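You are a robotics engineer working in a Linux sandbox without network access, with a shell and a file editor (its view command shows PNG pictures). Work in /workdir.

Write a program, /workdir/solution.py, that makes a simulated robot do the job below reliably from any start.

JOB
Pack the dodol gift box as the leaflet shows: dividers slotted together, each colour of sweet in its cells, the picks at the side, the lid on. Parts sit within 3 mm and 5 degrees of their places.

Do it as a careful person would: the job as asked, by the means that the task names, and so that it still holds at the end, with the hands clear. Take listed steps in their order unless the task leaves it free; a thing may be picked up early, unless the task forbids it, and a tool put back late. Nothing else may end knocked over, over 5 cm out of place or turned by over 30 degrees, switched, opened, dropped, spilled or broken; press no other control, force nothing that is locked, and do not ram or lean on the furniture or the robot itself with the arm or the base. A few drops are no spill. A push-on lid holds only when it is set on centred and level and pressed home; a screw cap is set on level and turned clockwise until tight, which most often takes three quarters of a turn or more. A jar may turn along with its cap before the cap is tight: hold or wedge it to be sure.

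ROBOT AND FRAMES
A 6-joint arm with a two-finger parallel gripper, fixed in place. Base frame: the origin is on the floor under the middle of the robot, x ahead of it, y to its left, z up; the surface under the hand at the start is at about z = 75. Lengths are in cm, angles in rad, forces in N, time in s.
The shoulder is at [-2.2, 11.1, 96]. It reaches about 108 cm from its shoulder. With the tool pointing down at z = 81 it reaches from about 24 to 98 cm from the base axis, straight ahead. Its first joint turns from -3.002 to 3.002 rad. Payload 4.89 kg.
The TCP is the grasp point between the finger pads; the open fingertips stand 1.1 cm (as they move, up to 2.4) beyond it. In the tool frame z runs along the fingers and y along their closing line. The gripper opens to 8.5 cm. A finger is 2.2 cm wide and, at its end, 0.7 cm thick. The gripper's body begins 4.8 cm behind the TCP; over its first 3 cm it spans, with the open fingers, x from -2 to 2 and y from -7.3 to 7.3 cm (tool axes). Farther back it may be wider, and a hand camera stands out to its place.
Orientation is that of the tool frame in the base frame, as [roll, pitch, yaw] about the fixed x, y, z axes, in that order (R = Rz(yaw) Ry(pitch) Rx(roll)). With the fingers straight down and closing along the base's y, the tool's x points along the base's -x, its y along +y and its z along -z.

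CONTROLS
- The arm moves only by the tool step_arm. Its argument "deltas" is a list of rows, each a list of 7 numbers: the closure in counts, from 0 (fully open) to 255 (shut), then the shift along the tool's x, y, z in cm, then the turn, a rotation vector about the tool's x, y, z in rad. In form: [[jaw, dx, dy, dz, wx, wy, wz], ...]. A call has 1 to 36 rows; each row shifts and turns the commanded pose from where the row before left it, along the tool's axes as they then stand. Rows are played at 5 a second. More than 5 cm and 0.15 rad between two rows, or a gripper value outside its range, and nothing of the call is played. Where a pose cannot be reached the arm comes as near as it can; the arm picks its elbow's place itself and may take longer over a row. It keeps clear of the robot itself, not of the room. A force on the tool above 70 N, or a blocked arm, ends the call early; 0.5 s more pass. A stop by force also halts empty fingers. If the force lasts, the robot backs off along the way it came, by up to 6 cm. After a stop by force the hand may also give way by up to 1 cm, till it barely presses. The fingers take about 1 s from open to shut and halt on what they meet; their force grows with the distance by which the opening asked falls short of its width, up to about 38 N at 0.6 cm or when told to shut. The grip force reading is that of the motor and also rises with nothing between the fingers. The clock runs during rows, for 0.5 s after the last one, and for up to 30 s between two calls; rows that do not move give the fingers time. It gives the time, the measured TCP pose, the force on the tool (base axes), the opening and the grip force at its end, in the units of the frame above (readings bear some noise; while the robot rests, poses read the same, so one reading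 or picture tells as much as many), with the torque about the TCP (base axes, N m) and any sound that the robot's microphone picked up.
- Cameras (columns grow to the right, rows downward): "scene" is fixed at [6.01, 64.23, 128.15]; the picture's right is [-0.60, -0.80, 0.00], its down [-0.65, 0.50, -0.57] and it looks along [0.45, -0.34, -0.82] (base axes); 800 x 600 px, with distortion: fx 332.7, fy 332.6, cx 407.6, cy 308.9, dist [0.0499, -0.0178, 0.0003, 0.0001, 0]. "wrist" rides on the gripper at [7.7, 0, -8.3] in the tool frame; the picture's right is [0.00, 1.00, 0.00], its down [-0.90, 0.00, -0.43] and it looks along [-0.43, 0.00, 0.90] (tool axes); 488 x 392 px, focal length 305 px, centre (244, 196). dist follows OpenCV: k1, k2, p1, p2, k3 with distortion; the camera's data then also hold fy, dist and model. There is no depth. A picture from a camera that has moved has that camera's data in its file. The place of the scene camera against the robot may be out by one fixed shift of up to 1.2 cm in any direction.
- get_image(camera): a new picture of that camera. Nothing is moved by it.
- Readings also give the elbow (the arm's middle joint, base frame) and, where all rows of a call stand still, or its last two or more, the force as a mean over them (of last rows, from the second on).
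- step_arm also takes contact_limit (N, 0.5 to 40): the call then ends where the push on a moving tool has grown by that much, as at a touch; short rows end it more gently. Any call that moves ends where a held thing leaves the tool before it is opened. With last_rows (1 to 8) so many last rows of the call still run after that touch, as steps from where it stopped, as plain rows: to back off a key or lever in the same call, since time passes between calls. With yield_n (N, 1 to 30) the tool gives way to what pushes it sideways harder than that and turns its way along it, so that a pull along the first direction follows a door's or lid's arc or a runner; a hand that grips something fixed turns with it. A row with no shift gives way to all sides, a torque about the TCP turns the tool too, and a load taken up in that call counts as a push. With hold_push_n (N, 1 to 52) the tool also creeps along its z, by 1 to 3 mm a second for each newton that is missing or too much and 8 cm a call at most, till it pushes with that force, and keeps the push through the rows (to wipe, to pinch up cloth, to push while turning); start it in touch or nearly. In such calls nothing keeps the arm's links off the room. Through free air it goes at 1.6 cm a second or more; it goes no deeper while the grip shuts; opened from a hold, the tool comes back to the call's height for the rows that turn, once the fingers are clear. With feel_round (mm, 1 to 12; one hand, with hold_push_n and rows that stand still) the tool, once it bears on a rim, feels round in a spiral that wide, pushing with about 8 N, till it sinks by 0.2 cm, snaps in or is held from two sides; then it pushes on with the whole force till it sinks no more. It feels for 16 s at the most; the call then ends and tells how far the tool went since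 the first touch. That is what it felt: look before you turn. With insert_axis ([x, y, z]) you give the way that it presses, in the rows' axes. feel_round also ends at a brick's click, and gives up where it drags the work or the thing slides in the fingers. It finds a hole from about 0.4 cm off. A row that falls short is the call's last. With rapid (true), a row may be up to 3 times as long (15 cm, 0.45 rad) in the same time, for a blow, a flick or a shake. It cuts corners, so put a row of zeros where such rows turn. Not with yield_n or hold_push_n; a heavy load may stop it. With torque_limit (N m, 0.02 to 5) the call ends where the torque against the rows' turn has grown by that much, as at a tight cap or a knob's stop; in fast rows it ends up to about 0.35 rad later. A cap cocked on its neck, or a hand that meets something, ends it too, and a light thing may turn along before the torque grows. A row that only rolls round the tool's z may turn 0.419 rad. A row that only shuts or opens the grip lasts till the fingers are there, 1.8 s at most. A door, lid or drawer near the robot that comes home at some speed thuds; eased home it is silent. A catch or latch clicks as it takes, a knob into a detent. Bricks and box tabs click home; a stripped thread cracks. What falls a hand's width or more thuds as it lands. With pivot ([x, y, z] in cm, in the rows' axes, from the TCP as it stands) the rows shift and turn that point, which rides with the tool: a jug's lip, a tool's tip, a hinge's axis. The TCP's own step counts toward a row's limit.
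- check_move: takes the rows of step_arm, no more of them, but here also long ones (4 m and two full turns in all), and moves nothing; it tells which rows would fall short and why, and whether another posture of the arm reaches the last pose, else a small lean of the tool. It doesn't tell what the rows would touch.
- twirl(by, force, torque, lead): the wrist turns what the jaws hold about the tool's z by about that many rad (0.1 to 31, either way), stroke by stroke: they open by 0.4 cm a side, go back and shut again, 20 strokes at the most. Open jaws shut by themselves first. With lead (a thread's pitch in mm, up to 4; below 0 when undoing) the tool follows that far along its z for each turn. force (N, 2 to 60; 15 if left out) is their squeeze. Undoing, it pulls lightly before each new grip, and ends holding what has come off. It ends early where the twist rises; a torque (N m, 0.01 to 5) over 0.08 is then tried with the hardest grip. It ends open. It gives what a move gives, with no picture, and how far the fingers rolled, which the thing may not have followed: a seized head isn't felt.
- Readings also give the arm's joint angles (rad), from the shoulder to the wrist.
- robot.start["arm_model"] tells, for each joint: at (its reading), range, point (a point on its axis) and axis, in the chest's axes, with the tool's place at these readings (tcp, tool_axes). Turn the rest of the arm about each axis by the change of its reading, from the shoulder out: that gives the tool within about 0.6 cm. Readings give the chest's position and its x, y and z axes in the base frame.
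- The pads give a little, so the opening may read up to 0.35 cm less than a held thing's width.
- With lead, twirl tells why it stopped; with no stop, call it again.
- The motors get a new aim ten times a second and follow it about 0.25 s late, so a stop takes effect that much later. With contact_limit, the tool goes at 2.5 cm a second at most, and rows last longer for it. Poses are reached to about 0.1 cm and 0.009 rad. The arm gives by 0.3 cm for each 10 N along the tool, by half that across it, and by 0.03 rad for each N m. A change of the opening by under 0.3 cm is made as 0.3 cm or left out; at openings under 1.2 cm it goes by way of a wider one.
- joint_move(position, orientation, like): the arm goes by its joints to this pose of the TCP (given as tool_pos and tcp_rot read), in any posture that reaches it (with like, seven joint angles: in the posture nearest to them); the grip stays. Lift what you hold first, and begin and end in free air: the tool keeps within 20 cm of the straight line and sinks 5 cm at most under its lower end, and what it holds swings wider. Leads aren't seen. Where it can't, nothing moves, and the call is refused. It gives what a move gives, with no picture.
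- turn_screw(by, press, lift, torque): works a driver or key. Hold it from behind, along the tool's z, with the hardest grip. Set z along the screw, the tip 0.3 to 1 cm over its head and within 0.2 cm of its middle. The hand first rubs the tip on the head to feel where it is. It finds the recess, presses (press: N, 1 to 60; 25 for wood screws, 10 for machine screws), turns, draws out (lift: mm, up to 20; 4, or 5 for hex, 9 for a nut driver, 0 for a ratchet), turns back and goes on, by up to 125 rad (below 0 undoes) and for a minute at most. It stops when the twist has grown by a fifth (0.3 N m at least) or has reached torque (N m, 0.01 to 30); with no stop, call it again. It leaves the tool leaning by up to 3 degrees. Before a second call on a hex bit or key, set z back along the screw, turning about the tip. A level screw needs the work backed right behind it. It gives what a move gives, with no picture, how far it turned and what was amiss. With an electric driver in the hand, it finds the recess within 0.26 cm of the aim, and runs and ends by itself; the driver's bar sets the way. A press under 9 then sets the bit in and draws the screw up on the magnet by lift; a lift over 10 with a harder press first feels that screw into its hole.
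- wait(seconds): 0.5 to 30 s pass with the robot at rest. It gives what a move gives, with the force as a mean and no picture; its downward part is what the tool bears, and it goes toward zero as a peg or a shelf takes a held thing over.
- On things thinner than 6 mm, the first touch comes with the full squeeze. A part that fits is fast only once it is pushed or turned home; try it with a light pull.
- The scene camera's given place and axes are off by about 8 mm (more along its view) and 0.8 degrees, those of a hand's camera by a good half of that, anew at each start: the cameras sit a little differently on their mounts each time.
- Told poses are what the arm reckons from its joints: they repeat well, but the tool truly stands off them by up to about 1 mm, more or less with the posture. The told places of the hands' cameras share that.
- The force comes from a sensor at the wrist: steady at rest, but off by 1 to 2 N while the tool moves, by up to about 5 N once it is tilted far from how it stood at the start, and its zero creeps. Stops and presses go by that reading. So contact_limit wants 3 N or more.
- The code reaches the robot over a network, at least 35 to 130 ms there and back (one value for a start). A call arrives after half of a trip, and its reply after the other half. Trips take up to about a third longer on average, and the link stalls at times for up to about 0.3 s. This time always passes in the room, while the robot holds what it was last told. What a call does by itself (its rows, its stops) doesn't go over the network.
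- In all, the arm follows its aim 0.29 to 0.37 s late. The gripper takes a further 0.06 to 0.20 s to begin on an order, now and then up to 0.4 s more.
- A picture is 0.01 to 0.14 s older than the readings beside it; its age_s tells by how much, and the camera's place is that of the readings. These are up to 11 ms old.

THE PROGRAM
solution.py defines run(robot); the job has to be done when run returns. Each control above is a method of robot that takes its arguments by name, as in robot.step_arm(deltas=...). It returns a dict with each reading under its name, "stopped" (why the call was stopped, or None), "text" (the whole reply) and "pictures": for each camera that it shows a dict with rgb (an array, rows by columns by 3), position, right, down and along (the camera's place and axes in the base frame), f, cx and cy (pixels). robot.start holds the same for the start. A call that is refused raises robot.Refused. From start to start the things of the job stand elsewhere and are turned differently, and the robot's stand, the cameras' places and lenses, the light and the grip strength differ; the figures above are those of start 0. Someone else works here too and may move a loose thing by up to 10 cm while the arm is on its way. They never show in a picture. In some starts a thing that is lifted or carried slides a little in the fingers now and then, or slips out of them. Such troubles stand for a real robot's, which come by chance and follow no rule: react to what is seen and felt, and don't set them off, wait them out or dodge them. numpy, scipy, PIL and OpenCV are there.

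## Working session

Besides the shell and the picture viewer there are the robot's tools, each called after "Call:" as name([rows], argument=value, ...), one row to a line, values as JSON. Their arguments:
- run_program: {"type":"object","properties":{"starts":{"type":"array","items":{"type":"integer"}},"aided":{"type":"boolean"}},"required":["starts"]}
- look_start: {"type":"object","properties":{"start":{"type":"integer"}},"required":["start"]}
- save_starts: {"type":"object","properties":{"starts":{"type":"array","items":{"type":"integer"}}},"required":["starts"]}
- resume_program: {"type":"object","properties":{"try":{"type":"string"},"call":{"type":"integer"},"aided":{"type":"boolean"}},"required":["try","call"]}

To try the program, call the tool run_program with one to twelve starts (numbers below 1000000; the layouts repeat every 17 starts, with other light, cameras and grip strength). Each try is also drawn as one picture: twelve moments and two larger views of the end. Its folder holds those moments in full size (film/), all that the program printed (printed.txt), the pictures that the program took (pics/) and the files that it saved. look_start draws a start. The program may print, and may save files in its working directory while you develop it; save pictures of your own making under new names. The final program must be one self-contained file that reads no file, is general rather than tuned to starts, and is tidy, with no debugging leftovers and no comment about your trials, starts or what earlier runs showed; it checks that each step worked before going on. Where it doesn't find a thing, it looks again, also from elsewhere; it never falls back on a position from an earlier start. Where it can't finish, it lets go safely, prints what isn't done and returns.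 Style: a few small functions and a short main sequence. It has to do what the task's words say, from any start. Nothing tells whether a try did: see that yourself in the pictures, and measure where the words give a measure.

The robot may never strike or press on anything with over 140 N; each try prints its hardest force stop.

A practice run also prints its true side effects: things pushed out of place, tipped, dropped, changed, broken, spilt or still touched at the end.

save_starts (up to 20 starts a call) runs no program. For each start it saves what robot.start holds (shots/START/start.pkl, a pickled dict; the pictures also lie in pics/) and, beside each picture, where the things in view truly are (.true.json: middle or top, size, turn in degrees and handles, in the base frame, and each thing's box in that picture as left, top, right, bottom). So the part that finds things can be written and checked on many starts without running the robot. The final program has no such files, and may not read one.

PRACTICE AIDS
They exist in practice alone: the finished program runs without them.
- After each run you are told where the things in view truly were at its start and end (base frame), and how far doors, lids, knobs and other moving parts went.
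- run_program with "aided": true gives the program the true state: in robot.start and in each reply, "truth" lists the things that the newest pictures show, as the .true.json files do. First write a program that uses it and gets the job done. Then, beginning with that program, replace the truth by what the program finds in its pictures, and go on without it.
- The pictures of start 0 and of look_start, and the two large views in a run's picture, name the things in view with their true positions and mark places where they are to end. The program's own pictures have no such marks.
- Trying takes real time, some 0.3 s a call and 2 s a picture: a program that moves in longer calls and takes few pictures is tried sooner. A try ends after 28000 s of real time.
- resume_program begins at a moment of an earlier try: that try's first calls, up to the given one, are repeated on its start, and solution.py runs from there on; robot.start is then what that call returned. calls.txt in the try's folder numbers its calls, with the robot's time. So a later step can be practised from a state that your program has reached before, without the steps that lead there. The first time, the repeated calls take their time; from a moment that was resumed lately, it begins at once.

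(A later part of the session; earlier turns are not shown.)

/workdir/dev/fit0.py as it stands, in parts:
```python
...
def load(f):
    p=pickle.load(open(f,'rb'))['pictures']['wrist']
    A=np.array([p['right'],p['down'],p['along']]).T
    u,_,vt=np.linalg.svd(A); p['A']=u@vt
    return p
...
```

```bash
cd /workdir && cat src/g_take.py src/h_put.py src/i_job.py
```

```text
# ---------------------------------------------------------------- choosing a grip

CARRY = 5.5     # the height at which things are carried
# The hand's parts: from x, to x, height over the fingertips, thickness outside the opening, and how that grows upward.
PARTS = np.array([(-1.1, 1.1, 0, 0.62, 0), (-0.75, 0.75, 0.62, 1.28, 0.06), (-0.9, 0.9, 3.9, 3.1, 0.55),
                  (-2.2, 2.2, 7, 3, 0), (-4.5, 4.5, 10, 3.5, 0), (-10.5, 0, 8.5, 3, 0)]).T[..., None]


@dataclass
class Grip:
    hand: np.ndarray        # the hand's pose in the thing's frame
    held: np.ndarray        # the thing's pose in the hand, once the fingers have closed
    opening: float
    width: float
    pinch: Pinch = None     # none for the usual grip, in which it can be set into its place


def clearance(hand, opening, width, points):
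    """How far some points stay off a hand that comes in with an opening and closes to a width."""
    x, y, z = moved(inv(hand), points).T
    x0, x1, foot, thick, growth = PARTS
    out, up = abs(y) - opening / 2, z + fingertip(width) - foot
    sideways = np.maximum(np.maximum(width / 2 - abs(y), abs(y) - 7.4), out - thick - growth * up)
    return np.maximum(np.maximum(x0 - x, x - x1), np.maximum(sideways, -up)).min(initial=9)


def lowest(hand, opening):
    """The height of the hand's lowest point; all but the fingertips count as a little lower than they are."""
    x0, x1, foot, thick, _ = PARTS
    x, y, z = hand[2, :3]
    corners = np.minimum(x0 * x, x1 * x) - (opening / 2 + thick) * abs(y) + (foot - fingertip(opening)) * z
    return hand[2, 3] + (corners - 0.9 * (foot > 1)).min()


def wrist_reach(hand):
    return norm(moved(hand, 28 * UP)[:2] - (6, 0))


def awkward(hand):
    """The cost of a hand pose that leans, above all toward the leaflet, or is turned far round."""
    outward = max(moved(hand, 28 * UP)[0] - 70, 0) * max(hand[0, 2] - 0.2, 0)
    return tilt_of(hand) ** 2 + 0.15 * swing(hand) ** 2 + 10 * max(abs(swing(hand)) - 2.7, 0) + outward


def righting(held):
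    """The lean of the hand that brings a held thing as near upright as can be, and the thing's tilt that remains."""
    side = held[:2, 2] / (norm(held[:2, 2]) + 1e-9)
    angle = min(tilt_of(held), 1.08 - 0.1 * abs(side[1]) - 0.6 * max(side[0], 0))
    return pose(rx=angle * side[1], ry=-angle * side[0]), tilt_of(held) - angle


def usual_grips(bench, step, at, points):
    """The grips in which a thing can be set straight into its place, the handiest first."""
    ways, hold = [], step.hold
    for turned, stand in product(step.alike(np.eye(4)), step.grips()):
        hand = at @ turned @ stand
        room = clearance(hand, hold.openings[0], hold.width, points)
        if room > 0.1 and tilt_of(hand) < 0.6:
            cost = awkward(hand) + awkward(bench.box @ step.place @ stand) + max(1 - room, 0)
            ways.append((cost, Grip(turned @ stand, inv(stand), hold.openings[0], hold.width)))
    return [grip for _, grip in sorted(ways, key=lambda way: way[0])]


def best_pinch(bench, kind, pinch, at, points, reach):
    """Search at random, then more finely, for the grip that has most room and rights the thing best."""
    own = kind.points(at)
    floor = min(own[:, 2].min(), TABLE + 0.8) - 0.45

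    def judge(k, values):
        pitch, roll, x, y, depth, opening = values
        far_edge = pinch.frames[k] @ pose(ry=pitch) @ pose(z=-pinch.half)
        square = pose(x, 0, pinch.half * (1 + abs(np.cos(pitch))) - depth + fingertip(pinch.width))
        grip = Grip(far_edge @ pose(y=y, rx=roll) @ square, inv(far_edge @ square), opening, pinch.width, pinch)
        hand = at @ grip.hand
        if tilt_of(hand) > 1.05:
            return 99, k, values, grip
        room = min(clearance(hand, opening, pinch.width, points), lowest(hand, opening) - floor)
        tight = np.array([room, clearance(hand, opening, opening, own)])
        cost = (np.maximum(0.45 - tight, 0) ** 2 @ (16, 10) + 2 * (pinch.ranges[4][1] - depth) ** 2 + roll ** 2 + x ** 2
                + 0.03 * far_edge[0, 3] ** 2 + awkward(hand) + 1.5 * righting(grip.held)[1] + pinch.cost)
        return cost + 3 * max(wrist_reach(hand) - reach, 0), k, values, grip

    low, high = np.array(pinch.ranges).T
    tries = [judge(bench.random.integers(len(pinch.frames)), bench.random.uniform(low, high)) for _ in range(6000)]
    for spread in (0.15, 0.08, 0.04):
        tries = sorted(tries, key=lambda t: t[0])[:30]
        tries += [judge(k, np.clip(bench.random.normal(values, spread * np.minimum(high - low, 1.5)), low, high))
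                  for _, k, values, _ in tries for _ in range(20)]
    return min(tries, key=lambda t: t[0])[::3]


def choose_grip(bench, step, at):
    """The usual grip if there is room and reach for it, else the best other one."""
    arm, points = bench.arm, bench.obstacles()
    points = points[norm(points - at[:3, 3], axis=1) < 22]
    for grip in usual_grips(bench, step, at, points):
        if arm.reaches(at @ grip.hand):
            return grip
    reach = 91
    for _ in range(6 * bool(step.hold.pinches)):
        cost, grip = min((best_pinch(bench, step.kind, pinch, at, points, reach) for pinch in step.hold.pinches),
                         key=lambda way: way[0])
        if cost < 25 and arm.reaches(at @ grip.hand):
            return grip
        reach = min(reach, wrist_reach(at @ grip.hand)) - 2
    raise Mishap(f'the {step.kind.name} can not be reached')


# ---------------------------------------------------------------- picking

def in_hand(bench, step, view):
    """Measure how the thing sits in the fingers."""
    if not bench.arm.holding:
        raise Mishap(f'the {step.kind.name} is not in the fingers')
    at, sure = refit(step.kind.model, view.hand @ bench.held, [view], step.hold.slide)
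    if sure < 0.25:
        raise Mishap(f'the {step.kind.name} is not to be seen in the fingers')
    bench.held = inv(view.hand) @ at


def reach_in(bench, hand):
    """Bring the fingers in along their axis, well centred, up to a touch."""
    arm, near = bench.arm, hand @ pose(z=3)
    arm.go(hand @ pose(z=5))
    if arm.feel(near) < 0.5 and clearance(hand, arm.opening, arm.opening, bench.obstacles()) < 0.35:
        arm.settle(near, lambda m: norm((inv(near) @ m)[:2, 3]) / 0.05)
    if arm.feel(hand) > 0.45:
        tips = [(0, side * (arm.gap / 2 + 0.3), -fingertip(arm.gap)) for side in (1, -1)]
        bench.bumps = np.vstack([bench.bumps, moved(arm.hand, np.array(tips))])
        raise Mishap('the fingers met something')


def pick(bench, step, at, views, grip):
    """Take a thing and lift it."""
    arm, kind = bench.arm, step.kind
    arm.opening = grip.opening
    arm.go(at @ grip.hand @ pose(z=8))
    if not grip.pinch:
        view = arm.look()
        at, _ = fit(kind.model, at, [*views, view], kind.freedom, (4, 2, 2))
        if fit(kind.model, at, [view], (0.05,) * 2 + (0,) * 4, (3,))[1] < 0.3:
            raise Mishap(f'the {kind.name} is no longer there')
    reach_in(bench, at @ grip.hand)
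    arm.grip(max(grip.width - 0.5, 0) if grip.pinch else step.hold.openings[1])
    if not arm.holding or abs(arm.gap - grip.width) > 0.4:
        raise Mishap(f'the fingers missed the {kind.name}')
    bench.held = inv(arm.hand) @ at @ grip.hand @ grip.held
    lift(bench, kind, CARRY + 3 * bool(grip.pinch))
    if not grip.pinch:
        in_hand(bench, step, arm.look())


def lift(bench, kind, height):
    """Raise the held thing until all of it is at a height over the table."""
    arm = bench.arm
    arm.go(raised(arm.hand, max(TABLE + height - kind.points(arm.hand @ bench.held)[:, 2].min(), 0)))


# ---------------------------------------------------------------- putting a thing aside

def lay(bench, kind, hands, opening):
    """Lower the held thing toward the first of some hand poses that is in reach, till it touches, and let go."""
    arm = bench.arm
    hand = arm.first_in_reach(hands)
    arm.go(raised(hand, CARRY + 3))
    arm.go(raised(hand, 3))
    arm.feel(hand)
    arm.go(raised(arm.hand, 0.6 * abs(hand[2, 1])))     # room for the lower finger to open
    bench.expect(kind, arm.hand @ bench.held)
    arm.let_go(opening)


def stand_aside(bench, kind):
    """Put the held thing on the free part of the table, as upright as the hand can hold it."""
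    lean, _ = righting(bench.held)
    own, others = kind.points(lean @ bench.held), KDTree(bench.obstacles()[:, :2])
    shape, nearest = np.vstack([own[::5], moved(lean, np.outer((5, 10, 15), UP))]), max(bench.box[0, 3] - 28, 36)
    spots = [facing_out(pose(nearest + x, bench.box[1, 3] + y)) @ pose(z=-own[:, 2].min() - 0.2, rz=turn)
             for x in (0, 4, 8) for y in range(-12, 25, 6) for turn in (0, np.pi / 2, -np.pi / 2)]
    spots.sort(key=lambda m: awkward(m) - min(others.query(moved(m, shape)[:, :2])[0].min(), 9))
    lay(bench, kind, (m @ lean for m in spots[:20]), bench.arm.gap + 1)


def lay_on_corner(bench, kind):
    """Lay a divider that is held by its edges across a corner of the box, where a finger can get under it."""
    ways = []
    for x, y, face in product((1, -1), repeat=3):
        inward = bench.box @ pose(6.05 * x, 4.8 * y, RIM, rz=np.arctan2(-y, -x))
        at = inward @ pose(ry=np.pi / 2) @ pose(z=-1, rz=face * np.pi / 2)
        later = min(awkward(inward @ pose(ry=0.85) @ pose(rz=turn)) for turn in (np.pi / 2, -np.pi / 2))
        ways.append((awkward(at @ inv(bench.held)) + later + bench.random.uniform(0, 0.4), at @ inv(bench.held)))
    lay(bench, kind, [hand for _, hand in sorted(ways, key=lambda way: way[0]) if tilt_of(hand) < 1], 2.8)


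# ---------------------------------------------------------------- setting a thing into its place

def over(bench, step, height, turn=np.eye(4)):
    """The hand's pose that has the held thing over its place, with its foot at a height over the table."""
    return raised(bench.box @ step.place @ turn, height - step.place[2, 3]) @ inv(bench.held)


def sight(bench, step):
    """Measure the held thing and the box under it in one picture; tells whether the box is there."""
    view = bench.arm.look()
    in_hand(bench, step, view)
    return bench.track_box([view.without([(step.kind, view.hand @ bench.held)])])


def rock_down(bench, step, top):
    """Sink slowly, swaying and rocking, so that the leading edge of the foot dips into the gaps and draws them in line."""
    poses, phase = [], bench.random.uniform(0, 2 * np.pi)
    for k, z in enumerate(np.arange(top, 1, -0.0125)):
        angle, strength = phase + k * np.pi / 8, min(k / 8, 1)
        roll = strength * np.interp(z, (1, 1.3, 1.9), (0, 0.12, 0.18)) * np.cos(angle)
        poses.append(over(bench, step, z, pose(0.12 * np.sin(k * np.pi / 11), 0.2 * strength * np.sin(angle), rx=-roll)))
    bench.arm.play(poses, contact_limit=11)


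def slot_in(bench, step):
    """Take a divider past the rim aslant, turn it square between the walls and work it down between its ribs."""
    arm, aslant, top = bench.arm, pose(rz=0.27), 2.3 if step.kind is SLOTS_UP else 2.7
    arm.go(over(bench, step, RIM + 0.8, aslant))
    if arm.feel(over(bench, step, 3, aslant)) > 0.5:
        return False
    arm.feel(over(bench, step, 3))
    sight(bench, step)
    arm.feel(over(bench, step, top))
    rock_down(bench, step, top)
    return arm.holding and arm.feel(over(bench, step, FLOOR - 0.2), 6) < 0.75


def lower_in(bench, step):
    """Line a thing up exactly, just over the rim, and take it straight down."""
    arm, hold = bench.arm, step.hold

    def off(hand):
        x, y, z, _, _, turn = abs(twist(inv(over(bench, step, RIM + 0.5) @ bench.held) @ hand @ bench.held))
        return max(x / hold.play[0], (y + turn * step.kind.half[0]) / hold.play[1], z / 0.3)

    for _ in range(3):
        arm.settle(over(bench, step, RIM + 0.5), off)
        sight(bench, step)
        if off(arm.hand) < 1.3:
            break
    down = arm.feel(over(bench, step, step.place[2, 3] + hold.drop)) < 0.6
    if down and step.kind is LID:
        arm.feel(raised(arm.hand, -1), 10)
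    return down


def place(bench, step):
    """Set the held thing into its place and let go."""
    arm = bench.arm
    for _ in range(3):
        arm.go(over(bench, step, CARRY))
        if not sight(bench, step):
            bench.find_box()
        elif (slot_in if step.hold is BY_FACES else lower_in)(bench, step):
            bench.expect(step.kind, bench.box @ step.place)
            return arm.let_go(step.hold.openings[2])
        elif arm.holding:
            lift(bench, step.kind, CARRY)
        else:
            break
    raise Mishap(f'the {step.kind.name} did not go in')


def slide_sweet(bench, step, at, goal):
    """Shift and turn a sweet that stands in a cell, holding it lightly by its peak."""
    arm, points = bench.arm, bench.obstacles()
    goal = min(step.alike(goal), key=lambda m: abs(wrap(yaw_of(m) - yaw_of(at))))
    grips = [m @ pose(0.17, 0, 2.1 + fingertip(1), rz=turn) for m in step.alike(np.eye(4)) for turn in (np.pi / 2, -np.pi / 2)]
    grip = min(grips, key=lambda g: sum(awkward(m @ g) - 8 * min(clearance(m @ g, 2, 1, points), 0.2) for m in (at, goal)))
    arm.opening = 2
    arm.go(at @ grip @ pose(z=8))
    reach_in(bench, at @ grip)
    arm.grip(0.7)
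    arm.feel(goal @ grip, 12)
    bench.expect(step.kind, goal)
    arm.let_go(1.8)


# ---------------------------------------------------------------- the job

def cell_under(bench, at):
    """The step in whose cell a sweet stands upright, if any."""
    for step in STEPS:
        seat = bench.box @ step.place
        if step.hold is BY_CUP and norm(at[:3, 3] - seat[:3, 3]) < 1.4 and at[2, 3] < seat[2, 3] + 0.4 and tilt_of(at) < 0.15:
            return step


def advance(bench, step):
    """Look at the thing of a step and do what brings it nearer to its place; once it is seen there, it counts as packed."""
    kind = step.kind
    at, views = bench.find(kind)
    for other in STEPS:
        if other.kind is kind and other not in bench.packed and bench.error(other, at) < 0.8:
            bench.bumps = bench.bumps[:0]
            return bench.packed.append(other)
    cell = cell_under(bench, at) if step.hold is BY_CUP else None
    if cell and (cell.kind is kind or apart(at, bench.box @ cell.place) > 0.2):
        return slide_sweet(bench, step, at, bench.box @ cell.place)
    bench.expect(kind, at)
    grip = choose_grip(bench, step, at)
    pick(bench, step, at, views, grip)
    bench.loose = [e for e in bench.loose if e.at is not at]
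    if grip.pinch is EDGES:
        lay_on_corner(bench, kind)
    elif grip.pinch or min(norm(twist(bench.held @ stand)[3:]) for stand in step.grips()) > 0.14:
        stand_aside(bench, kind)
    else:
        place(bench, step)


def recover(bench, step):
    """After a mishap: put down what is still held, or note where it has fallen, and get the hand clear."""
    arm = bench.arm
    if bench.held is not None and arm.holding:
        try:
            lift(bench, step.kind, CARRY + 3)
            return stand_aside(bench, step.kind)
        except Mishap as mishap:
            print(f'While putting it aside: {mishap}.')
    if bench.held is not None:
        bench.expect(step.kind, arm.hand @ bench.held)
    arm.let_go(min(max(arm.opening, arm.gap + 0.3 * arm.holding, 1.3), OPEN))


def pack(bench, step):
    """Work on a step till it is done; tells whether that came about."""
    for _ in range(14):
        try:
            if bench.box is None:
                bench.survey(COUNTS)
            advance(bench, step)
        except Mishap as mishap:
            print(f'Trying again: {mishap}.')
            recover(bench, step)
        if step in bench.packed:
            return True
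    return False


def run(robot):
    bench = Bench(Arm(robot))
    for step in STEPS:
        if step.kind in (PACKET, LID):
            bench.audit()
        if not all(pack(bench, due) for due in STEPS[:STEPS.index(step) + 1] if due not in bench.packed):
            print('Not done:', ', '.join(due.kind.name for due in STEPS if due not in bench.packed))
            break
    bench.arm.play(path(bench.arm.hand, pose(40, 15, TABLE + 30), 3))
```

```bash
cd /workdir && cat dev/wrap.py dev/lg.py dev/lib.py dev/rounds.py dev/sh.sh dev/fake.py dev/t19.py dev/x8.py; ls runs | tail -60
```

```text
# ================================================================ dev logging
import pickle as _pk, time as _tm, traceback as _tb, sys as _sys
_LOG=open('log.txt','w'); _VIEWS=[]; _EV=[]; _N=[0]; _T=[0.0]
_print=print
def _p(*a):
    _print(f'[{_N[0]}]',*a,file=_LOG,flush=True)
print=lambda *a:_p('PRINT',*a)
def _f(m):
    t=twist(m); return '('+' '.join(f'{v:.2f}' for v in t[:3])+' | '+' '.join(f'{v:.1f}' for v in np.degrees(t[3:]))+')'
class _Proxy:
    def __init__(s,r): s.r=r; s.start=r.start; s.Refused=r.Refused; s.truth=None
    def __getattr__(s,n):
        f=getattr(s.r,n)
        def g(**k):
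            _N[0]+=1; rep=f(**k); s.last=rep
            if rep.get('stopped'): _p('  STOP',rep['stopped'][:60],'t',rep.get('time'),rep.get('tool_pos'),'F',rep.get('force'),'T',rep.get('wrist_torque'),'gap',rep.get('finger_gap'))
            for l in rep.get('text','').split('\n'):
                if 'sound' in l or 'hear' in l: _p('  SOUND',l)
            return rep
        return g
_look=Arm.look
def _look2(s):
    v=_look(s); v.n=_N[0]; v.truth=s.robot.last.get('truth')
    _VIEWS.append(dict(n=v.n,hand=v.hand,gap=s.gap,told=v.told,truth=v.truth,by=_sys._getframe(1).f_code.co_name,mount=s.camera.mount,gain=s.camera.gain)); return v
Arm.look=_look2
_fit=fit
def _name(model):
    return next((k.name for k in (BOX,LID,PACKET,SLOTS_UP,SLOTS_DOWN,*SWEETS.values()) if k.model is model),'?')
def fit(model,at,views,*a,**k):
    r=_fit(model,at,views,*a,**k); by=_sys._getframe(1).f_code.co_name
    if by=='<genexpr>': return r
    up=_sys._getframe(2).f_code.co_name
    if by!='measure' or (up=='inspect' and a[1]==(3,2,2)):
        _p('  fit',by,_name(model),[v.n for v in views],f'{r[1]:.2f}','moved',_f(inv(at)@r[0]),'at',_f(r[0]) if by in('measure','calibrate') else '')
        _EV.append(dict(n=_N[0],by=by,name=_name(model),views=[v.n for v in views],init=at,at=r[0],sure=r[1]))
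    return r
_refit=refit
def refit(model,at,view,*a,**k):
    r=_refit(model,at,view,*a,**k); by=_sys._getframe(1).f_code.co_name
    _p('  fit',by,_name(model),[view.n],f'{r[1]:.2f}','moved',_f(inv(at)@r[0]))
    _EV.append(dict(n=_N[0],by=by,name=_name(model),views=[view.n],init=at,at=r[0],sure=r[1])); return r
def _trace(o,n,show=lambda a,r:''):
    f=getattr(o,n) if o else globals()[n]
    def g(*a,**k):
        try: r=f(*a,**k)
        except Mishap as m:
            if not getattr(m,'told',0): _p('MISHAP in',n,m); m.told=1
            raise
        s=show(a,r)
        if s: _p(n,s)
        return r
    if o: setattr(o,n,g)
    else: globals()[n]=g
_trace(Arm,'feel',lambda a,r:f'short {r:.2f} z {a[0].hand[2,3]-75:.2f} F {a[0].robot.last["force"]}')
_trace(Arm,'grip',lambda a,r:f'{a[1]} gap {a[0].gap} {a[0].robot.last["grasp_force"]}N t {a[0].robot.last["time"]} {a[0].robot.last["tool_pos"]}' if a[1] in(255,156,217) else '')
_trace(Arm,'shake_down',lambda a,r:f'z {a[0].hand[2,3]-75:.2f} F {a[0].robot.last["force"]} T {a[0].robot.last["wrist_torque"]}')
_trace(Arm,'settle',lambda a,r:f'off {a[2](a[0].hand):.2f}')
_trace(Bench,'survey',lambda a,r:'; '.join(f'{k.name[:7]} {m[0,3]:.0f},{m[1,3]:.0f} {s:.2f}' for k,m,s in a[0].loose)+' mount '+_f(a[0].arm.camera.mount))
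_trace(None,'pick',lambda a,r:f'{a[1].kind.name} held '+_f(r))
_trace(None,'pack',lambda a,r:f'DONE {a[1].kind.name} ===========')
_run=run
def run(robot):
    t=_tm.time()
    try: _run(_Proxy(robot))
    except BaseException:
        _p(_tb.format_exc()); raise
    finally:
        _p('real',round(_tm.time()-t)); _pk.dump(dict(views=_VIEWS,ev=_EV),open('log.pkl','wb'))
from lib import *
import json
KINDS={k.name:k for k in (BOX,LID,PACKET,SLOTS_UP,SLOTS_DOWN,*SWEETS.values())}
class Run:
    def __init__(s,d):
        s.d=glob.glob(f'/workdir/runs/{d}')[0]; L=pickle.load(open(s.d+'/log.pkl','rb')); s.V={v['n']:v for v in L['views']}; s.ev=L['ev']
        fs=sorted(glob.glob(s.d+'/pics/*_wrist.png'),key=lambda f:int(os.path.basename(f).split('_')[0]))[1:]; s.F={n:f[:-4] for n,f in zip(s.V,fs)}
        if len(fs)!=len(s.V): print('pics',len(fs),len(s.V))
        s.cam=Camera(); s.cam.mount,s.cam.gain=L['views'][-1]['mount'],L['views'][-1]['gain']
    def view(s,n):
        f=s.F[n]; p=json.load(open(f+'.json')); p['rgb']=cv2.imread(f+'.png')[...,::-1]
        v=View(p,s.V[n]['gap'],s.cam); v.truth=s.V[n]['truth']; v.n=n; return v
    def fits(s,n,by=None): return [e for e in s.ev if e['n']==n and (by is None or e['by']==by)]
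    def show(s,n,sc=1,crop=None,gain=1.0,by=None):
        v=s.view(n); im=draw(v,None,None,sc,gain=gain); at=None
        for e in s.fits(n,by):
            at=e['at']
            for u in outline(KINDS[e['name']].model,at,v)[1]: cv2.circle(im,tuple(np.round((u+.5)*sc-.5).astype(int).tolist()),1 if sc>1.5 else 0,(255,255,0),-1)
        if crop: im=im[int(crop[1]*sc):int(crop[3]*sc),int(crop[0]*sc):int(crop[2]*sc)].copy()
        cv2.putText(im,str(n),(3,14),0,0.5,(0,255,255),1); return im
import sys,glob,pickle,time,os
for f in sorted(glob.glob('/workdir/src/[a-z]_*.py')): exec(compile(open(f).read(),f,'exec'))
sys.path.insert(0,'/workdir/dev')
from mont import mont
NOM=np.eye(4); NOM[:3,:3]=np.array([[0,1,0],[-0.9023,0,-0.4311],[-0.4311,0,0.9023]]).T; NOM[:3,3]=[7.7,0,-8.3]
def tool_of(r):
    m=pose(*r['tool_pos']); m[:3,:3]=Rotation.from_euler('xyz',r['tcp_rot']).as_matrix(); return m@pose(ry=np.pi)
_Camera=Camera
def Camera(): return _Camera(inv(NOM)@FLIP)
def view(f,cam,gap=None):
    r=pickle.load(open(f,'rb')); v=View(r['pictures']['wrist'],r['arm']['finger_gap'] if 'arm' in r else gap,cam)
    v.truth=r.get('truth'); v.name=f; return v
def tpose(t):
    h=t['size'][2]/2
    return pose(*t['centre'],0,0,np.radians(t['yaw']))@pose(z=-h)
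def truths(views):
    T=[]
    for v in views:
        for t in v.truth or []:
            if not any(q['name']==t['name'] and norm(np.subtract(q['centre'],t['centre']))<1 for q in T): T.append(t)
    return T
def draw(v,model,at,s=2,crop=None,gain=1.0):
    im=cv2.resize(np.clip(v.raw*v.camera.gain*gain,0,255).astype(np.uint8)[...,::-1].copy(),None,fx=s,fy=s,interpolation=cv2.INTER_CUBIC)
    if model is not None:
        pts,uv,n,c=outline(model,at,v)
        for u in uv: cv2.circle(im,tuple(np.round((u+.5)*s-.5).astype(int).tolist()),1,(255,255,0),-1)
    if crop:
        c=np.round(v.pixels(moved(at,np.array([[0,0,1.5]])))[0]*s).astype(int); k=int(crop*s)
        im=cv2.copyMakeBorder(im,k,k,k,k,0); c=np.clip(c,0,[488*s,392*s]); im=im[c[1]:c[1]+2*k,c[0]:c[0]+2*k]
    return im
DIRS=[d for d in sorted(glob.glob('/workdir/runs/00[89]_*')) if not d.endswith('32')]
np.set_printoptions(suppress=True,linewidth=160,precision=3)
from lg import *
import re
def rounds(pat):
    for d in sorted(glob.glob('/workdir/runs/'+pat)):
        L=[re.match(r'.*ROUND (\S+) (\[.*?\]) (\[.*\])',l) for l in open(d+'/log.txt')]; L=[m for m in L if m]
        if L:
            R=Run(os.path.basename(d))
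            for m in L: yield R,m[1],eval(m[2]),eval(m[3])
def grid(ims,c):
    ims=ims+[0*ims[0]]*(-len(ims)%c); return np.vstack([np.hstack(ims[i:i+c]) for i in range(0,len(ims),c)])
if __name__=='__main__':
    ims=[]
    for R,tag,ns,p in rounds(sys.argv[1]):
        if len(sys.argv)>2 and p[0]<45: continue
        im=R.show(ns[1],0.75,gain=1.1); cv2.putText(im,R.d[-10:]+' '+tag[:6],(40,14),0,0.45,(0,255,255),1); ims.append(im)
    cv2.imwrite('/workdir/v.png',grid(ims,4))
#!/bin/sh
# sh.sh run_start from to [exclude regex]
awk -v a=$2 -v b=$3 '{n=substr($1,2,length($1)-2)+0; if(n>=a && n<=b) print}' /workdir/runs/$1/log.txt | grep -v -E "${4:-XXXX}" | sed 's/divider with slots/div/; s/the force on the tool changed by as much a*/force/' | cut -c1-180
# smoke test: kinematic fake robot, vision answers come from a recorded start
import sys,pickle,numpy as np
from rounds import *
def about(z,**k): return pose(z=z)@pose(**k)@pose(z=-z)
SW=[about(1.2,rx=rx,ry=ry)@pose(rz=k*np.pi/3) for a,n in((0.9,7),(1.45,9),(2.0,8),(2.55,6),(3.14,1)) for rx,ry,_ in ring(a,0,n) for k in range(2 if a<1.6 else 1)]
DV=[about(1.2,ry=p)@about(1.2,rx=r) for p in(-.2,0,.2) for r in np.arange(8)*np.pi/4]
ims=[]
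for R,tag,ns,p in rounds('01[56]_*'):
    if R.d.endswith('016_start9') and p[0]>62: continue
    if len(sys.argv)>1 and sys.argv[1] not in tag.replace('slip','divider'): continue
    kind=SWEETS[tag.split('_')[0]] if 'sweet' in tag else SLOTS_UP
    V=[R.view(n) for n in ns]; box=[e for e in R.ev if e['name']=='box' and e['n']<ns[0]][-1]['at']
    box=fit(BOX.model,box,V,(.5,.5,0,0,0,.03),(16,8,4,2))[0]
    packed=STEPS[:4] if R.d.split('/')[-1].startswith('016') else STEPS[:2] if tag=='slip' else []
    W=[v.without([(s.kind,box@s.place) for s in packed]) for v in V]
    t=time.time(); ro=spot(W,kind,p,10,3,np.arange(-1.5,4,.75),0.3); t1=time.time()-t
    if not ro: print(tag,'nothing'); continue
    r=min(ro,key=lambda m:norm(m[:2,3]-p)) if kind is SLOTS_UP else ro[0]
    fr=(0.6,0.6,0.6,0.3,0.3,0.3) if kind is not SLOTS_UP else (1.5,.6,.6,.3,.1,.1)
    tr=[fit(kind.model,r@g,W,fr,(14,8,4)) for g in list(kind.guesses)[:4]+(DV if kind is SLOTS_UP else SW)]
    tr.sort(key=lambda f:-f[1]); fin=sorted([fit(kind.model,a,W,fr,(6,3,2,2)) for a,_ in tr[:5]],key=lambda f:-f[1]); at,sure=fin[0]
    c=moved(at,np.array([0,0,1.0 if kind is SLOTS_UP else 1.5])); T=[q for q in truths(V) if q['name'].split()[0]==('slotted' if kind is SLOTS_UP else tag.split('_')[0])]
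    e=min((c-q['centre'] for q in T),key=norm) if T else 0
    print(R.d[-10:],tag[:6],len(ro),'rough',np.round(r[:3,3]+[0,0,kind.plane]-c,1),f'{sure:.2f} tilt {np.degrees(tilt_of(at)):.0f} err',np.round(e,1),[f'{s:.2f}/{np.degrees(tilt_of(a)):.0f}' for a,s in fin[1:]],f'{t1:.1f} {time.time()-t:.1f}s')
    ims.append(cv2.resize(draw(W[1],kind.model,at,2 if kind is SLOTS_UP else 3,140 if kind is SLOTS_UP else 55),(240,240),interpolation=cv2.INTER_AREA))
cv2.imwrite('/workdir/v.png',grid(ims,6))
def look_round(arm,p,tag):
    ns=[]
    for yaw in (-1.0,0,1.0):
        m=facing_out(p,TABLE)
        arm.go(first_in_reach(arm,[m@pose(ry=-l)@pose(rz=yaw)@pose(-2,0,13) for l in LEANS])); ns.append(arm.look().n)
    _p('ROUND',tag,ns,p[:2,3].round(1).tolist())
def drop(arm,goal,jaw):
    d=goal[:3,3]-arm.hand[:3,3]; d[2]=0; d/=norm(d)
    arm.go(pose(*(-d*4.5))@goal)
    rows=arm.rows([pose(*(d*0.9*k))@goal for k in range(-4,4)])
    for r in rows[2:]: r[0]=jaw
    arm.jaw=jaw; arm.read(arm.robot.step_arm(deltas=rows)); arm.grip(jaw); arm.go(raised(arm.hand,6)); arm.grip(0)
def _run(robot):
    arm=Arm(robot); b=Bench(arm); rng=np.random.default_rng(int(robot.start['pictures']['wrist']['rgb'].sum())%1000)
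    b.survey(COUNTS); mode=MODE(robot)
    def attempt(f):
        try: f()
        except Mishap as m:
            p=arm.hand; arm.grip(100); arm.go(raised(arm.hand,6)); arm.grip(0)
            if 'stopped' in str(m): look_round(arm,p,'slip')
    def lose(step,where,pitch=0,roll=0,jaw=100):
        def f():
            held=pick(b,step)
            if isinstance(where,str) and where=='box': at=b.box@pose(rng.uniform(-8,7),rng.uniform(-7,7),CARRY)@pose(rz=yaw_of(step.place)+rng.normal()*.3)
            elif isinstance(where,str): at=arm.hand@held@pose(rng.uniform(-1,1),rng.uniform(-1.5,1.5))
            else: at=raised(where,CARRY)@pose(rz=yaw_of(held))
            hand=at@inv(held)
            if pitch or roll: hand=pose(z=1.5)@hand@pose(rx=roll,ry=pitch)
            drop(arm,hand,jaw); look_round(arm,at,step.kind.name.replace(' ','_'))
        attempt(f)
    spots=[facing_out(pose(x,y),TABLE) for x,y in ((40,28),(38,14),(42,44),(48,31),(36,37))]
    if mode==0:
        for s in STEPS[:4]: attempt(lambda:pack(b,s))
        S=STEPS[4:13]
        for k,i in enumerate((0,3,6)): lose(S[i],spots[k],pitch=1.0)
        for i in (1,4,7): lose(S[i],'box')
        lose(S[2],pose(*b.box[:2,3],TABLE)@pose(-6,30),pitch=1.0)
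        lose(STEPS[13],'box'); lose(STEPS[14],'box',jaw=170)
    else:
        lose(STEPS[0],'here',jaw=170); lose(STEPS[0],'box',jaw=170); lose(STEPS[2],spots[0],roll=.3,jaw=170); lose(STEPS[2],'box',roll=.2,jaw=170)
        lose(STEPS[13],pose(*b.box[:2,3],TABLE)@pose(-10,33),roll=.9)
        S=STEPS[4:13]
        for k,i in enumerate((0,1,3,6)): lose(S[i],spots[k+1],pitch=1.1)
        lose(S[4],'here'); lose(S[7],'here')
MODE=lambda robot:int(robot.start['tool_pos'][2]*100)%2
002_start4
003_start0
004_start0
005_start0
006_start0
007_start0
008_start1
008_start4
008_start5
008_start8
009_start19
009_start20
009_start23
009_start24
009_start26
009_start27
009_start28
009_start29
009_start30
009_start31
009_start32
009_start33
010_start32
010_start49
011_start0
012_start1
012_start2
012_start3
012_start4
012_start5
012_start6
012_start7
012_start8
013_start1
013_start2
013_start3
013_start5
013_start6
013_start7
014_start1
014_start2
014_start3
014_start5
014_start6
014_start7
015_start1
015_start10
015_start13
015_start3
015_start5
015_start7
015_start8
015_start9
016_start3
016_start7
016_start9
017_start10
017_start13
```

```bash
cd /workdir && cat src_v1/f_job.py src_v1/d_arm.py; ls src_v1
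```

```text
# ---------------------------------------------------------------- finding things

LOOKOUTS = ((34, 52, 0), (34, 18, 0), (34, -16, 0), (60, -16, 0.15), (60, 18, 0.15), (58, 50, 0.2))
COUNTS = {LID: 0, SLOTS_UP: 4, PACKET: 2, **{kind: 3 for kind in SWEETS.values()}}
LEANS = (0, 0.15, 0.3, 0.45, 0.6)
CARRY = 5.5     # the height at which things are carried


def raised(m, height):
    return pose(z=height) @ m


def facing_out(m, z):
    """A level pose at the place of another that faces away from the robot."""
    return pose(m[0, 3], m[1, 3], z, rz=bearing(m))


def sightings(kind, views, count):
    """Where things of a kind seem to be, and how surely; the surest first."""
    kept = []
    found = [measure(kind, rough, [view], 5) for view in views for rough in spot(view, kind, count=count + 1)]
    for at, sure in sorted(found, key=lambda f: -f[1]):
        if sure > 0.25 and all(kind.distance(other, at[:3, 3]) > 1.5 for other, _ in kept):
            kept.append((at, sure))
    return kept[:count + 1]


def box_in(views):
    """The box, which is not to be mistaken for its lid."""
    lids = [at for at, sure in sightings(LID, views, 0) if sure > 0.7]
    for at, _ in sightings(BOX, views, 2):
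        if all(apart(at, lid) > 9 for lid in lids):
            return at
    raise Mishap('the box is not to be seen')


class Bench:
    """What the pictures have shown of the table."""

    def __init__(self, arm):
        self.arm, self.box, self.loose, self.packed, self.rounds = arm, None, [], [], 0

    def survey(self, kinds):
        """Look the whole table over, each time from other places."""
        arm, views = self.arm, []
        arm.grip(0)
        shift, turn = ((0, 0), (6, 0.3), (3, -0.3))[self.rounds % 3]
        self.rounds += 1
        for x, y, lean in LOOKOUTS:
            arm.go(pose(x + shift, y, TABLE + 37, rz=turn) @ pose(ry=-lean))
            views.append(arm.look())
        if self.box is None:
            arm.camera.gain = white_balance(views)
            self.calibrate(box_in(views))
        elif fit(BOX.model, self.box, views, BOX.freedom)[1] < 0.3:
            self.box = box_in(views)
        self.loose = [e for e in self.loose if e[0] not in kinds]
        self.loose += [(kind, at, sure) for kind in kinds for at, sure in sightings(kind, views, COUNTS[kind])
                       if not self.is_packed(at)]

    def is_packed(self, at):
        return any(apart(at, self.box @ step.place) < 1.2 for step in self.packed)

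    def calibrate(self, rough):
        """Learn how the camera sits on the hand, from four views of the box."""
        arm, views = self.arm, []
        for yaw, height, ahead in ((0, 19, 0), (-1.4, 17, 1), (1.4, 17, 1), (0.5, 24, 3)):
            arm.go(pose(*rough[:2, 3], TABLE + height, rz=yaw) @ pose(ahead))
            views.append(arm.look())
        box, _ = measure(BOX, rough, views[:1], 30)
        box, sure = fit(BOX.model, box, views, (2, 2, 0, 0, 0, 0.1), (25, 20, 12, 8, 4, 2, 2), (0.6,) * 3 + (0.015,) * 3)
        if sure < 0.6:
            arm.camera.mount = np.eye(4)
            raise Mishap('the box could not be measured')
        self.box = box

    def track_box(self, view):
        """Measure the box anew, since it is light and gets nudged."""
        box, sure = refit(BOX.model, self.box, view, (0.5, 0.5, 0, 0, 0, 0.03))
        if sure < 0.3:
            raise Mishap('the box is not where it was')
        self.box = box

    def inspect(self, kind, rough):
        """Look at a thing from near by and from its side; gives its pose and the view."""
        arm, height = self.arm, 8 + kind.reach
        middle = facing_out(rough, TABLE)
        if kind.reach > 4:
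            middle = middle @ pose(rz=wrap(swing(rough) + np.pi / 2, np.pi))
        arm.grip(0)
        arm.go(first_in_reach(arm, [middle @ pose(ry=-lean) @ pose(-height / 4, 0, height) for lean in LEANS]))
        view = arm.look()
        rivals = (SLOTS_UP, SLOTS_DOWN) if kind in (SLOTS_UP, SLOTS_DOWN) else (kind,)
        found = [(*measure(rival, start, [view], 12), rival) for rival in rivals
                 for start in (rough, *spot(view, kind, rough, 2, 1))]
        at, sure, rival = max(found, key=lambda f: f[1])
        return (at, view) if sure > kind.sure and rival is kind else None

    def find(self, kind):
        """A loose thing of this kind, the nearest of the surest first."""
        listed = SLOTS_UP if kind is SLOTS_DOWN else kind
        for entry in sorted((e for e in self.loose if e[0] is listed), key=lambda e: (e[2] < kind.sure, e[1][0, 3])):
            seen = self.inspect(kind, entry[1])
            if seen:
                self.loose = [e for e in self.loose if e is not entry]
                return seen
        raise Mishap(f'no {kind.name} was found')

    def room(self, point):
        """How far a point lies from everything known."""
        things = [(BOX, self.box), *((kind, at) for kind, at, sure in self.loose if sure > kind.sure)]
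        return min(kind.distance(at, point) for kind, at in things)

    def free_spot(self):
        spots = [pose(x, y, TABLE) for x in range(38, 56, 3) for y in range(0, 32, 3)]
        return facing_out(max(spots, key=lambda m: self.room(m[:3, 3])), TABLE)


def first_in_reach(arm, poses):
    for m in poses:
        if arm.reaches(m):
            return m
    raise Mishap('it is out of reach')


# ---------------------------------------------------------------- picking

def ways_to_take(bench, step, at):
    """Hand poses that take a thing, each with the thing's pose in the hand; the handiest first."""
    ways = []
    for k, grip in product(range(step.hold.turns), step.grips()):
        hand = at @ pose(rz=2 * np.pi * k / step.hold.turns) @ grip
        room = min(bench.room(moved(hand, np.array([0, side * (step.hold.width / 2 + 1.2), 0]))) for side in (1, -1))
        cost = swing(hand) ** 2 + swing(bench.box @ step.place @ grip) ** 2 + 6 * max(1.5 - room, 0)
        ways.append((cost, hand, inv(grip)))
    ways = [way[1:] for way in sorted(ways, key=lambda way: way[0])]
    if step.hold is BY_CUP:
        rim = at @ pose(z=1.6, rz=-swing(at))
        hands = [rim @ pose(ry=-lean) @ pose(z=1.5) for lean in np.arange(0, 1.1, 0.15)]
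        ways += [(hand, inv(hand) @ at) for hand in hands if tilt_of(hand) < 0.65]
    return ways


def in_hand(arm, step, held, view):
    """The thing's pose in the hand, as a picture shows it."""
    if not arm.holding:
        raise Mishap(f'the {step.kind.name} is not in the fingers')
    at, sure = refit(step.kind.model, view.hand @ held, view, step.hold.slide)
    if sure < 0.25:
        raise Mishap(f'the {step.kind.name} is not to be seen in the fingers')
    return inv(view.hand) @ at


def pick(bench, step):
    """Take a loose thing and lift it; gives its pose in the hand."""
    arm, kind = bench.arm, step.kind
    at, view = bench.find(kind)
    ways = ways_to_take(bench, step, at)
    hand = first_in_reach(arm, [hand for hand, _ in ways])
    held = next(held for way, held in ways if way is hand)
    arm.jaw = step.hold.jaws[0]
    arm.go(hand @ pose(z=8))
    views = [view, arm.look()]
    at, _ = fit(kind.model, hand @ held, views, kind.freedom, (12, 6, 3, 2, 2))
    if fit(kind.model, at, views[1:], (0.02,) * 2 + (0,) * 4, (3,))[1] < 0.35:
        raise Mishap(f'the {kind.name} is no longer there')
    hand = at @ inv(held)
    arm.go(hand @ pose(z=5))
    if arm.feel(hand) > 0.5:
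        raise Mishap(f'the fingers met something beside the {kind.name}')
    arm.grip(step.hold.jaws[1])
    if not arm.holding or abs(arm.gap - step.hold.width) > 0.4:
        raise Mishap(f'the fingers missed the {kind.name}')
    held = inv(arm.hand) @ at
    arm.go(hand @ pose(z=TABLE + CARRY - at[2, 3]))
    return in_hand(arm, step, held, arm.look())


# ---------------------------------------------------------------- placing

def set_down(arm, step, held, at):
    """Stand the held thing on the table and let go."""
    hand = at @ inv(held)
    arm.go(raised(hand, CARRY))
    arm.feel(raised(hand, -0.2))
    arm.grip(step.hold.jaws[0])
    arm.go(arm.hand @ pose(z=8))


def over(bench, step, height):
    """The pose of a thing over its place, with its foot at a height over the table."""
    return raised(bench.box @ step.place, height - step.place[2, 3])


def sight(bench, step, held):
    """Measure the held thing and the box under it in one picture; gives the thing's pose in the hand."""
    view = bench.arm.look()
    held = in_hand(bench.arm, step, held, view)
    bench.track_box(view.behind(step.kind.model, view.hand @ held))
    return held


def slot_in(bench, step, held):
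    """Take a divider past the rim aslant, turn it square between the walls and shake it down between its ribs."""
    arm, aslant = bench.arm, pose(rz=0.27)
    held = sight(bench, step, held)
    arm.go(over(bench, step, RIM + 0.8) @ aslant @ inv(held))
    if arm.feel(over(bench, step, 3) @ aslant @ inv(held)) > 0.5:
        raise Mishap(f'the {step.kind.name} does not pass the rim')
    arm.feel(over(bench, step, 3) @ inv(held))
    held = sight(bench, step, held)
    arm.feel(over(bench, step, 2.75) @ inv(held))
    arm.shake_down(over(bench, step, 1.25) @ inv(held))
    return arm.feel(over(bench, step, FLOOR - 0.2) @ inv(held), 6) < 0.75


def lower_in(bench, step, held):
    """Line a thing up exactly, just over the rim, and take it straight down."""
    arm, hold = bench.arm, step.hold
    for _ in range(4):
        held = sight(bench, step, held)
        above = over(bench, step, RIM + 0.5)

        def off(hand):
            x, y, z, _, _, turn = abs(twist(inv(above) @ hand @ held))
            return max(x / hold.play[0], (y + turn * step.kind.half[0]) / hold.play[1], z / 0.3)

        if off(arm.hand) < 1.2:
            break
        arm.settle(above @ inv(held), off)
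    return arm.feel(over(bench, step, step.place[2, 3] + hold.drop) @ inv(held)) < 0.6


def place(bench, step, held):
    """Set the held thing into its place and let go."""
    arm, hold = bench.arm, step.hold
    for _ in range(3):
        arm.go(over(bench, step, CARRY) @ inv(held))
        if (slot_in if hold is BY_FACES else lower_in)(bench, step, held):
            break
        arm.go(raised(arm.hand, CARRY + TABLE - (arm.hand @ held)[2, 3]))
    else:
        raise Mishap(f'the {step.kind.name} does not go in')
    if hold.press:
        arm.feel(raised(arm.hand, -1), hold.press)
    arm.grip(hold.jaws[2])
    arm.go(raised(arm.hand, 8))


def check(bench, step):
    """See that a thing sits in its place."""
    view, kind = bench.arm.look(), step.kind
    if kind is not LID:
        bench.track_box(view)
    at, sure = fit(kind.model, bench.box @ step.place, [view], (0.5, 0.5, 0, 0, 0, 0.1), (16, 8, 4, 2, 2))
    x, y, _, _, _, turn = twist(inv(bench.box @ step.place) @ at)
    if sure < 0.35 or np.hypot(x, y) > 0.27 or abs(turn) > np.radians(4.5):
        raise Mishap(f'the {kind.name} does not sit right')


# ---------------------------------------------------------------- the job

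def pack(bench, step):
    """One step of the leaflet. A sweet that is held askew is first stood down and taken anew."""
    held = pick(bench, step)
    if min(norm(twist(held @ grip)[3:]) for grip in step.grips()) > 0.14 and step.hold is BY_CUP:
        spot = bench.free_spot() @ pose(rz=yaw_of(held))
        set_down(bench.arm, step, held, spot)
        bench.loose.append((step.kind, spot, 1))
        held = pick(bench, step)
    place(bench, step, held)
    check(bench, step)
    bench.packed.append(step)


def run(robot):
    arm = Arm(robot)
    bench = Bench(arm)
    lost = True
    for step in STEPS:
        for _ in range(3):
            try:
                if lost:
                    bench.survey([SLOTS_UP if step.kind is SLOTS_DOWN else step.kind] if bench.loose else COUNTS)
                lost = False
                pack(bench, step)
                break
            except Mishap as mishap:
                print(f'Trying again: {mishap}.')
                lost = True
                arm.grip(step.hold.jaws[2])
                arm.play(path(arm.hand, raised(arm.hand, 8), 3))
        else:
            print('Not done:', ', '.join(step.kind.name for step in STEPS[len(bench.packed):]))
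            break
    arm.play(path(arm.hand, pose(40, 15, TABLE + 30), 3))

# ---------------------------------------------------------------- the arm

FLIP = pose(ry=np.pi)       # from the hand's frame to the tool's, and back


class Mishap(Exception):
    """A step went wrong and has to be begun again."""


def path(start, goal, step, turn=0.045):
    """Hand poses up to a goal. While the hand turns it draws in, clear of the leaflet."""
    first, last = (np.r_[m[:3, 3], twist(pose(rz=-yaw_of(m)) @ m)[3:], bearing(m) + swing(m)] for m in (start, goal))
    way = last - first
    count = int(max(norm(way[:3]) / step, norm(way[3:]) / turn)) + 1
    bow = max(abs(way[6]) - 0.6, 0) * np.interp(max(first[0], last[0]), (50, 65), (0, 5))
    for t in np.arange(1, count + 1) / count:
        x, y, z, *lean, yaw = first + t * way
        yield pose(x - bow * np.sin(np.pi * t), y, z, rz=yaw) @ pose(0, 0, 0, *lean)


class Arm:
    """Moves the hand to poses in the base frame and takes pictures."""

    def __init__(self, robot):
        self.robot, self.jaw = robot, 0
        self.read(robot.start)
        self.camera = Camera(inv(told_pose(robot.start['pictures']['wrist'])) @ self.hand)

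    def read(self, reply):
        tool = pose(*reply['tool_pos'])
        tool[:3, :3] = Rotation.from_euler('xyz', reply['tcp_rot']).as_matrix()
        self.hand, self.gap = tool @ FLIP, reply['finger_gap']
        self.holding = reply['grasp_force'] > 3 and self.gap > 0.15

    def rows(self, poses):
        tools = [m @ FLIP for m in (self.hand, *poses)]
        return [[self.jaw, *twist(inv(a) @ b).tolist()] for a, b in zip(tools, tools[1:])]

    def play(self, poses, **options):
        """Go through the poses; tells whether nothing stopped the hand."""
        poses = list(poses)
        for k in range(0, len(poses), 36):
            reply = self.robot.step_arm(deltas=self.rows(poses[k:k + 36]), **options)
            self.read(reply)
            if reply['stopped']:
                return False
        return True

    def reaches(self, goal):
        rows = self.rows(path(self.hand, goal, 8, 0.2))
        return len(rows) <= 36 and 'every row is in reach' in self.robot.check_move(deltas=rows)['text']

    def go(self, goal):
        """Move through free air, gently if something is held."""
        if not self.play([*path(self.hand, goal, *((0.9, 0.045) if self.holding else (3, 0.09))), goal, goal]):
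            raise Mishap('a move was stopped')

    def feel(self, goal, force=4.0):
        """Go slowly and stop at a touch; returns how far short of the goal the hand is."""
        self.play(path(self.hand, goal, 0.3, 0.025), contact_limit=force)
        return norm(goal[:3, 3] - self.hand[:3, 3])

    def shake_down(self, goal):
        """Sink slowly while swaying, so that an edge finds the gap that it is near."""
        sway = [m @ pose(0.15 * np.sin(np.pi * k / 8), 0.33 * min(k / 24, 1) ** 2 * np.sin(np.pi * k / 6))
                for k, m in enumerate(path(self.hand, goal, 0.025, 0.01))]
        self.play(sway, contact_limit=15)

    def settle(self, goal, off):
        """Come to a pose exactly. The joints stick in tiny moves, so it is neared from all sides in turn."""
        for k in range(8):
            aside = goal @ pose(0.25 * np.cos(2.4 * k), 0.25 * np.sin(2.4 * k), 0.1, rz=0.02 * (-1) ** k)
            if not self.play([*path(self.hand, aside, 0.9), aside, goal, goal]):
                raise Mishap('a move was stopped')
            if off(self.hand) < 1:
                break

    def grip(self, jaw):
        self.jaw = jaw
        self.play([self.hand])

    def look(self):
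        view = View(self.robot.get_image(camera='wrist')['pictures']['wrist'], self.gap, self.camera)
        self.hand = view.hand
        return view
a_geo.py
b_vision.py
c_things.py
d_arm.py
e_plan.py
f_job.py
```

```bash
cd /workdir && ls runs/012_start4 runs/012_start4/film | head -40; tail -5 runs/012_start4/printed.txt | cut -c1-600; grep -h "^\[[0-9]*\] grip" runs/012_start4/log.txt | cut -c1-100 | tail -8; python3 - <<'E'
import pickle
L=pickle.load(open('/workdir/runs/012_start4/log.pkl','rb'))
for t in L['views'][-1]['truth'][:20]: print(t)
E
```

```text
runs/012_start4:
calls.txt
film
film.png
log.pkl
log.txt
pics
printed.txt
solution.py

runs/012_start4/film:
00_0s.png
01_34s.png
02_109s.png
03_138s.png
04_172s.png
05_219s.png
06_310s.png
07_392s.png
08_488s.png
09_616s.png
10_855s.png
11_949s.png
[338] grip 152 gap 3.79 7.7N t 595.8 [73.9, 58.81, 79.31]
[376] grip 152 gap 3.72 6.4N t 644.1 [82.04, 57.15, 79.2]
[394] grip 152 gap 3.76 7.2N t 683.6 [38.16, 24.5, 78.52]
[428] grip 152 gap 3.79 6.8N t 736.6 [52.5, -15.69, 78.82]
[462] grip 152 gap 3.79 7.5N t 794.5 [73.36, 42.94, 78.45]
[484] grip 152 gap 3.76 7.2N t 828.8 [83.88, 46.42, 79.2]
[509] grip 217 gap 1.6 7.7N t 874.1 [50.93, -2.35, 78.93]
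[534] grip 255 gap 0.6 24.1N t 921.6 [77.36, -9.68, 80.72]
{'name': 'red gift box', 'centre': [72.6, 26.4, 77.0], 'size': [19.9, 17.4, 4.0], 'yaw': 27.0, 'tilt': 0, 'foot_top_z': [75.0, 79.0]}
{'name': 'slotted card divider', 'centre': [70.2, 28.3, 76.4], 'size': [16.7, 0.3, 2.0], 'yaw': -153.0, 'tilt': 0, 'foot_top_z': [75.4, 77.4]}
{'name': 'slotted card divider', 'centre': [72.8, 23.3, 76.4], 'size': [16.7, 0.3, 2.0], 'yaw': -153.0, 'tilt': 0, 'foot_top_z': [75.4, 77.4]}
{'name': 'slotted card divider', 'centre': [74.0, 27.1, 76.4], 'size': [16.7, 0.3, 2.0], 'yaw': 117.0, 'tilt': 180, 'foot_top_z': [75.4, 77.4]}
{'name': 'slotted card divider', 'centre': [69.0, 24.5, 76.4], 'size': [16.7, 0.3, 2.0], 'yaw': 117.0, 'tilt': 180, 'foot_top_z': [75.4, 77.4]}
{'name': 'brown soursop sweet', 'centre': [79.1, 23.3, 76.9], 'size': [3.8, 3.8, 3.0], 'yaw': 29.0, 'tilt': 0, 'foot_top_z': [75.4, 78.3]}
{'name': 'brown soursop sweet', 'centre': [71.4, 25.8, 76.9], 'size': [3.8, 3.8, 3.0], 'yaw': 28.0, 'tilt': 0, 'foot_top_z': [75.4, 78.3]}
{'name': 'brown soursop sweet', 'centre': [63.8, 28.3, 76.9], 'size': [3.8, 3.8, 3.0], 'yaw': -96.0, 'tilt': 0, 'foot_top_z': [75.4, 78.3]}
{'name': 'green pandan sweet', 'centre': [69.1, 18.2, 76.9], 'size': [3.8, 3.8, 3.0], 'yaw': -94.0, 'tilt': 0, 'foot_top_z': [75.4, 78.3]}
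{'name': 'green pandan sweet', 'centre': [76.6, 28.5, 76.9], 'size': [3.8, 3.8, 3.0], 'yaw': 29.0, 'tilt': 0, 'foot_top_z': [75.4, 78.3]}
{'name': 'green pandan sweet', 'centre': [68.9, 30.9, 76.9], 'size': [3.8, 3.8, 3.0], 'yaw': 150.0, 'tilt': 0, 'foot_top_z': [75.4, 78.3]}
{'name': 'purple yam sweet', 'centre': [74.0, 20.6, 76.9], 'size': [3.8, 3.8, 3.0], 'yaw': 150.0, 'tilt': 0, 'foot_top_z': [75.4, 78.3]}
{'name': 'purple yam sweet', 'centre': [66.5, 23.2, 76.9], 'size': [3.8, 3.8, 3.0], 'yaw': 28.0, 'tilt': 0, 'foot_top_z': [75.4, 78.3]}
{'name': 'purple yam sweet', 'centre': [74.0, 33.7, 76.9], 'size': [3.8, 3.8, 3.0], 'yaw': 27.0, 'tilt': 0, 'foot_top_z': [75.4, 78.3]}
{'name': 'bamboo pick packet', 'centre': [80.1, 30.2, 76.2], 'size': [13.0, 1.6, 1.6], 'yaw': 117.0, 'tilt': 0, 'foot_top_z': [75.4, 77.0]}
{'name': 'window lid', 'centre': [72.6, 26.4, 79.5], 'size': [20.7, 18.2, 4.3], 'yaw': -153.0, 'tilt': 0, 'foot_top_z': [77.4, 81.7]}
```

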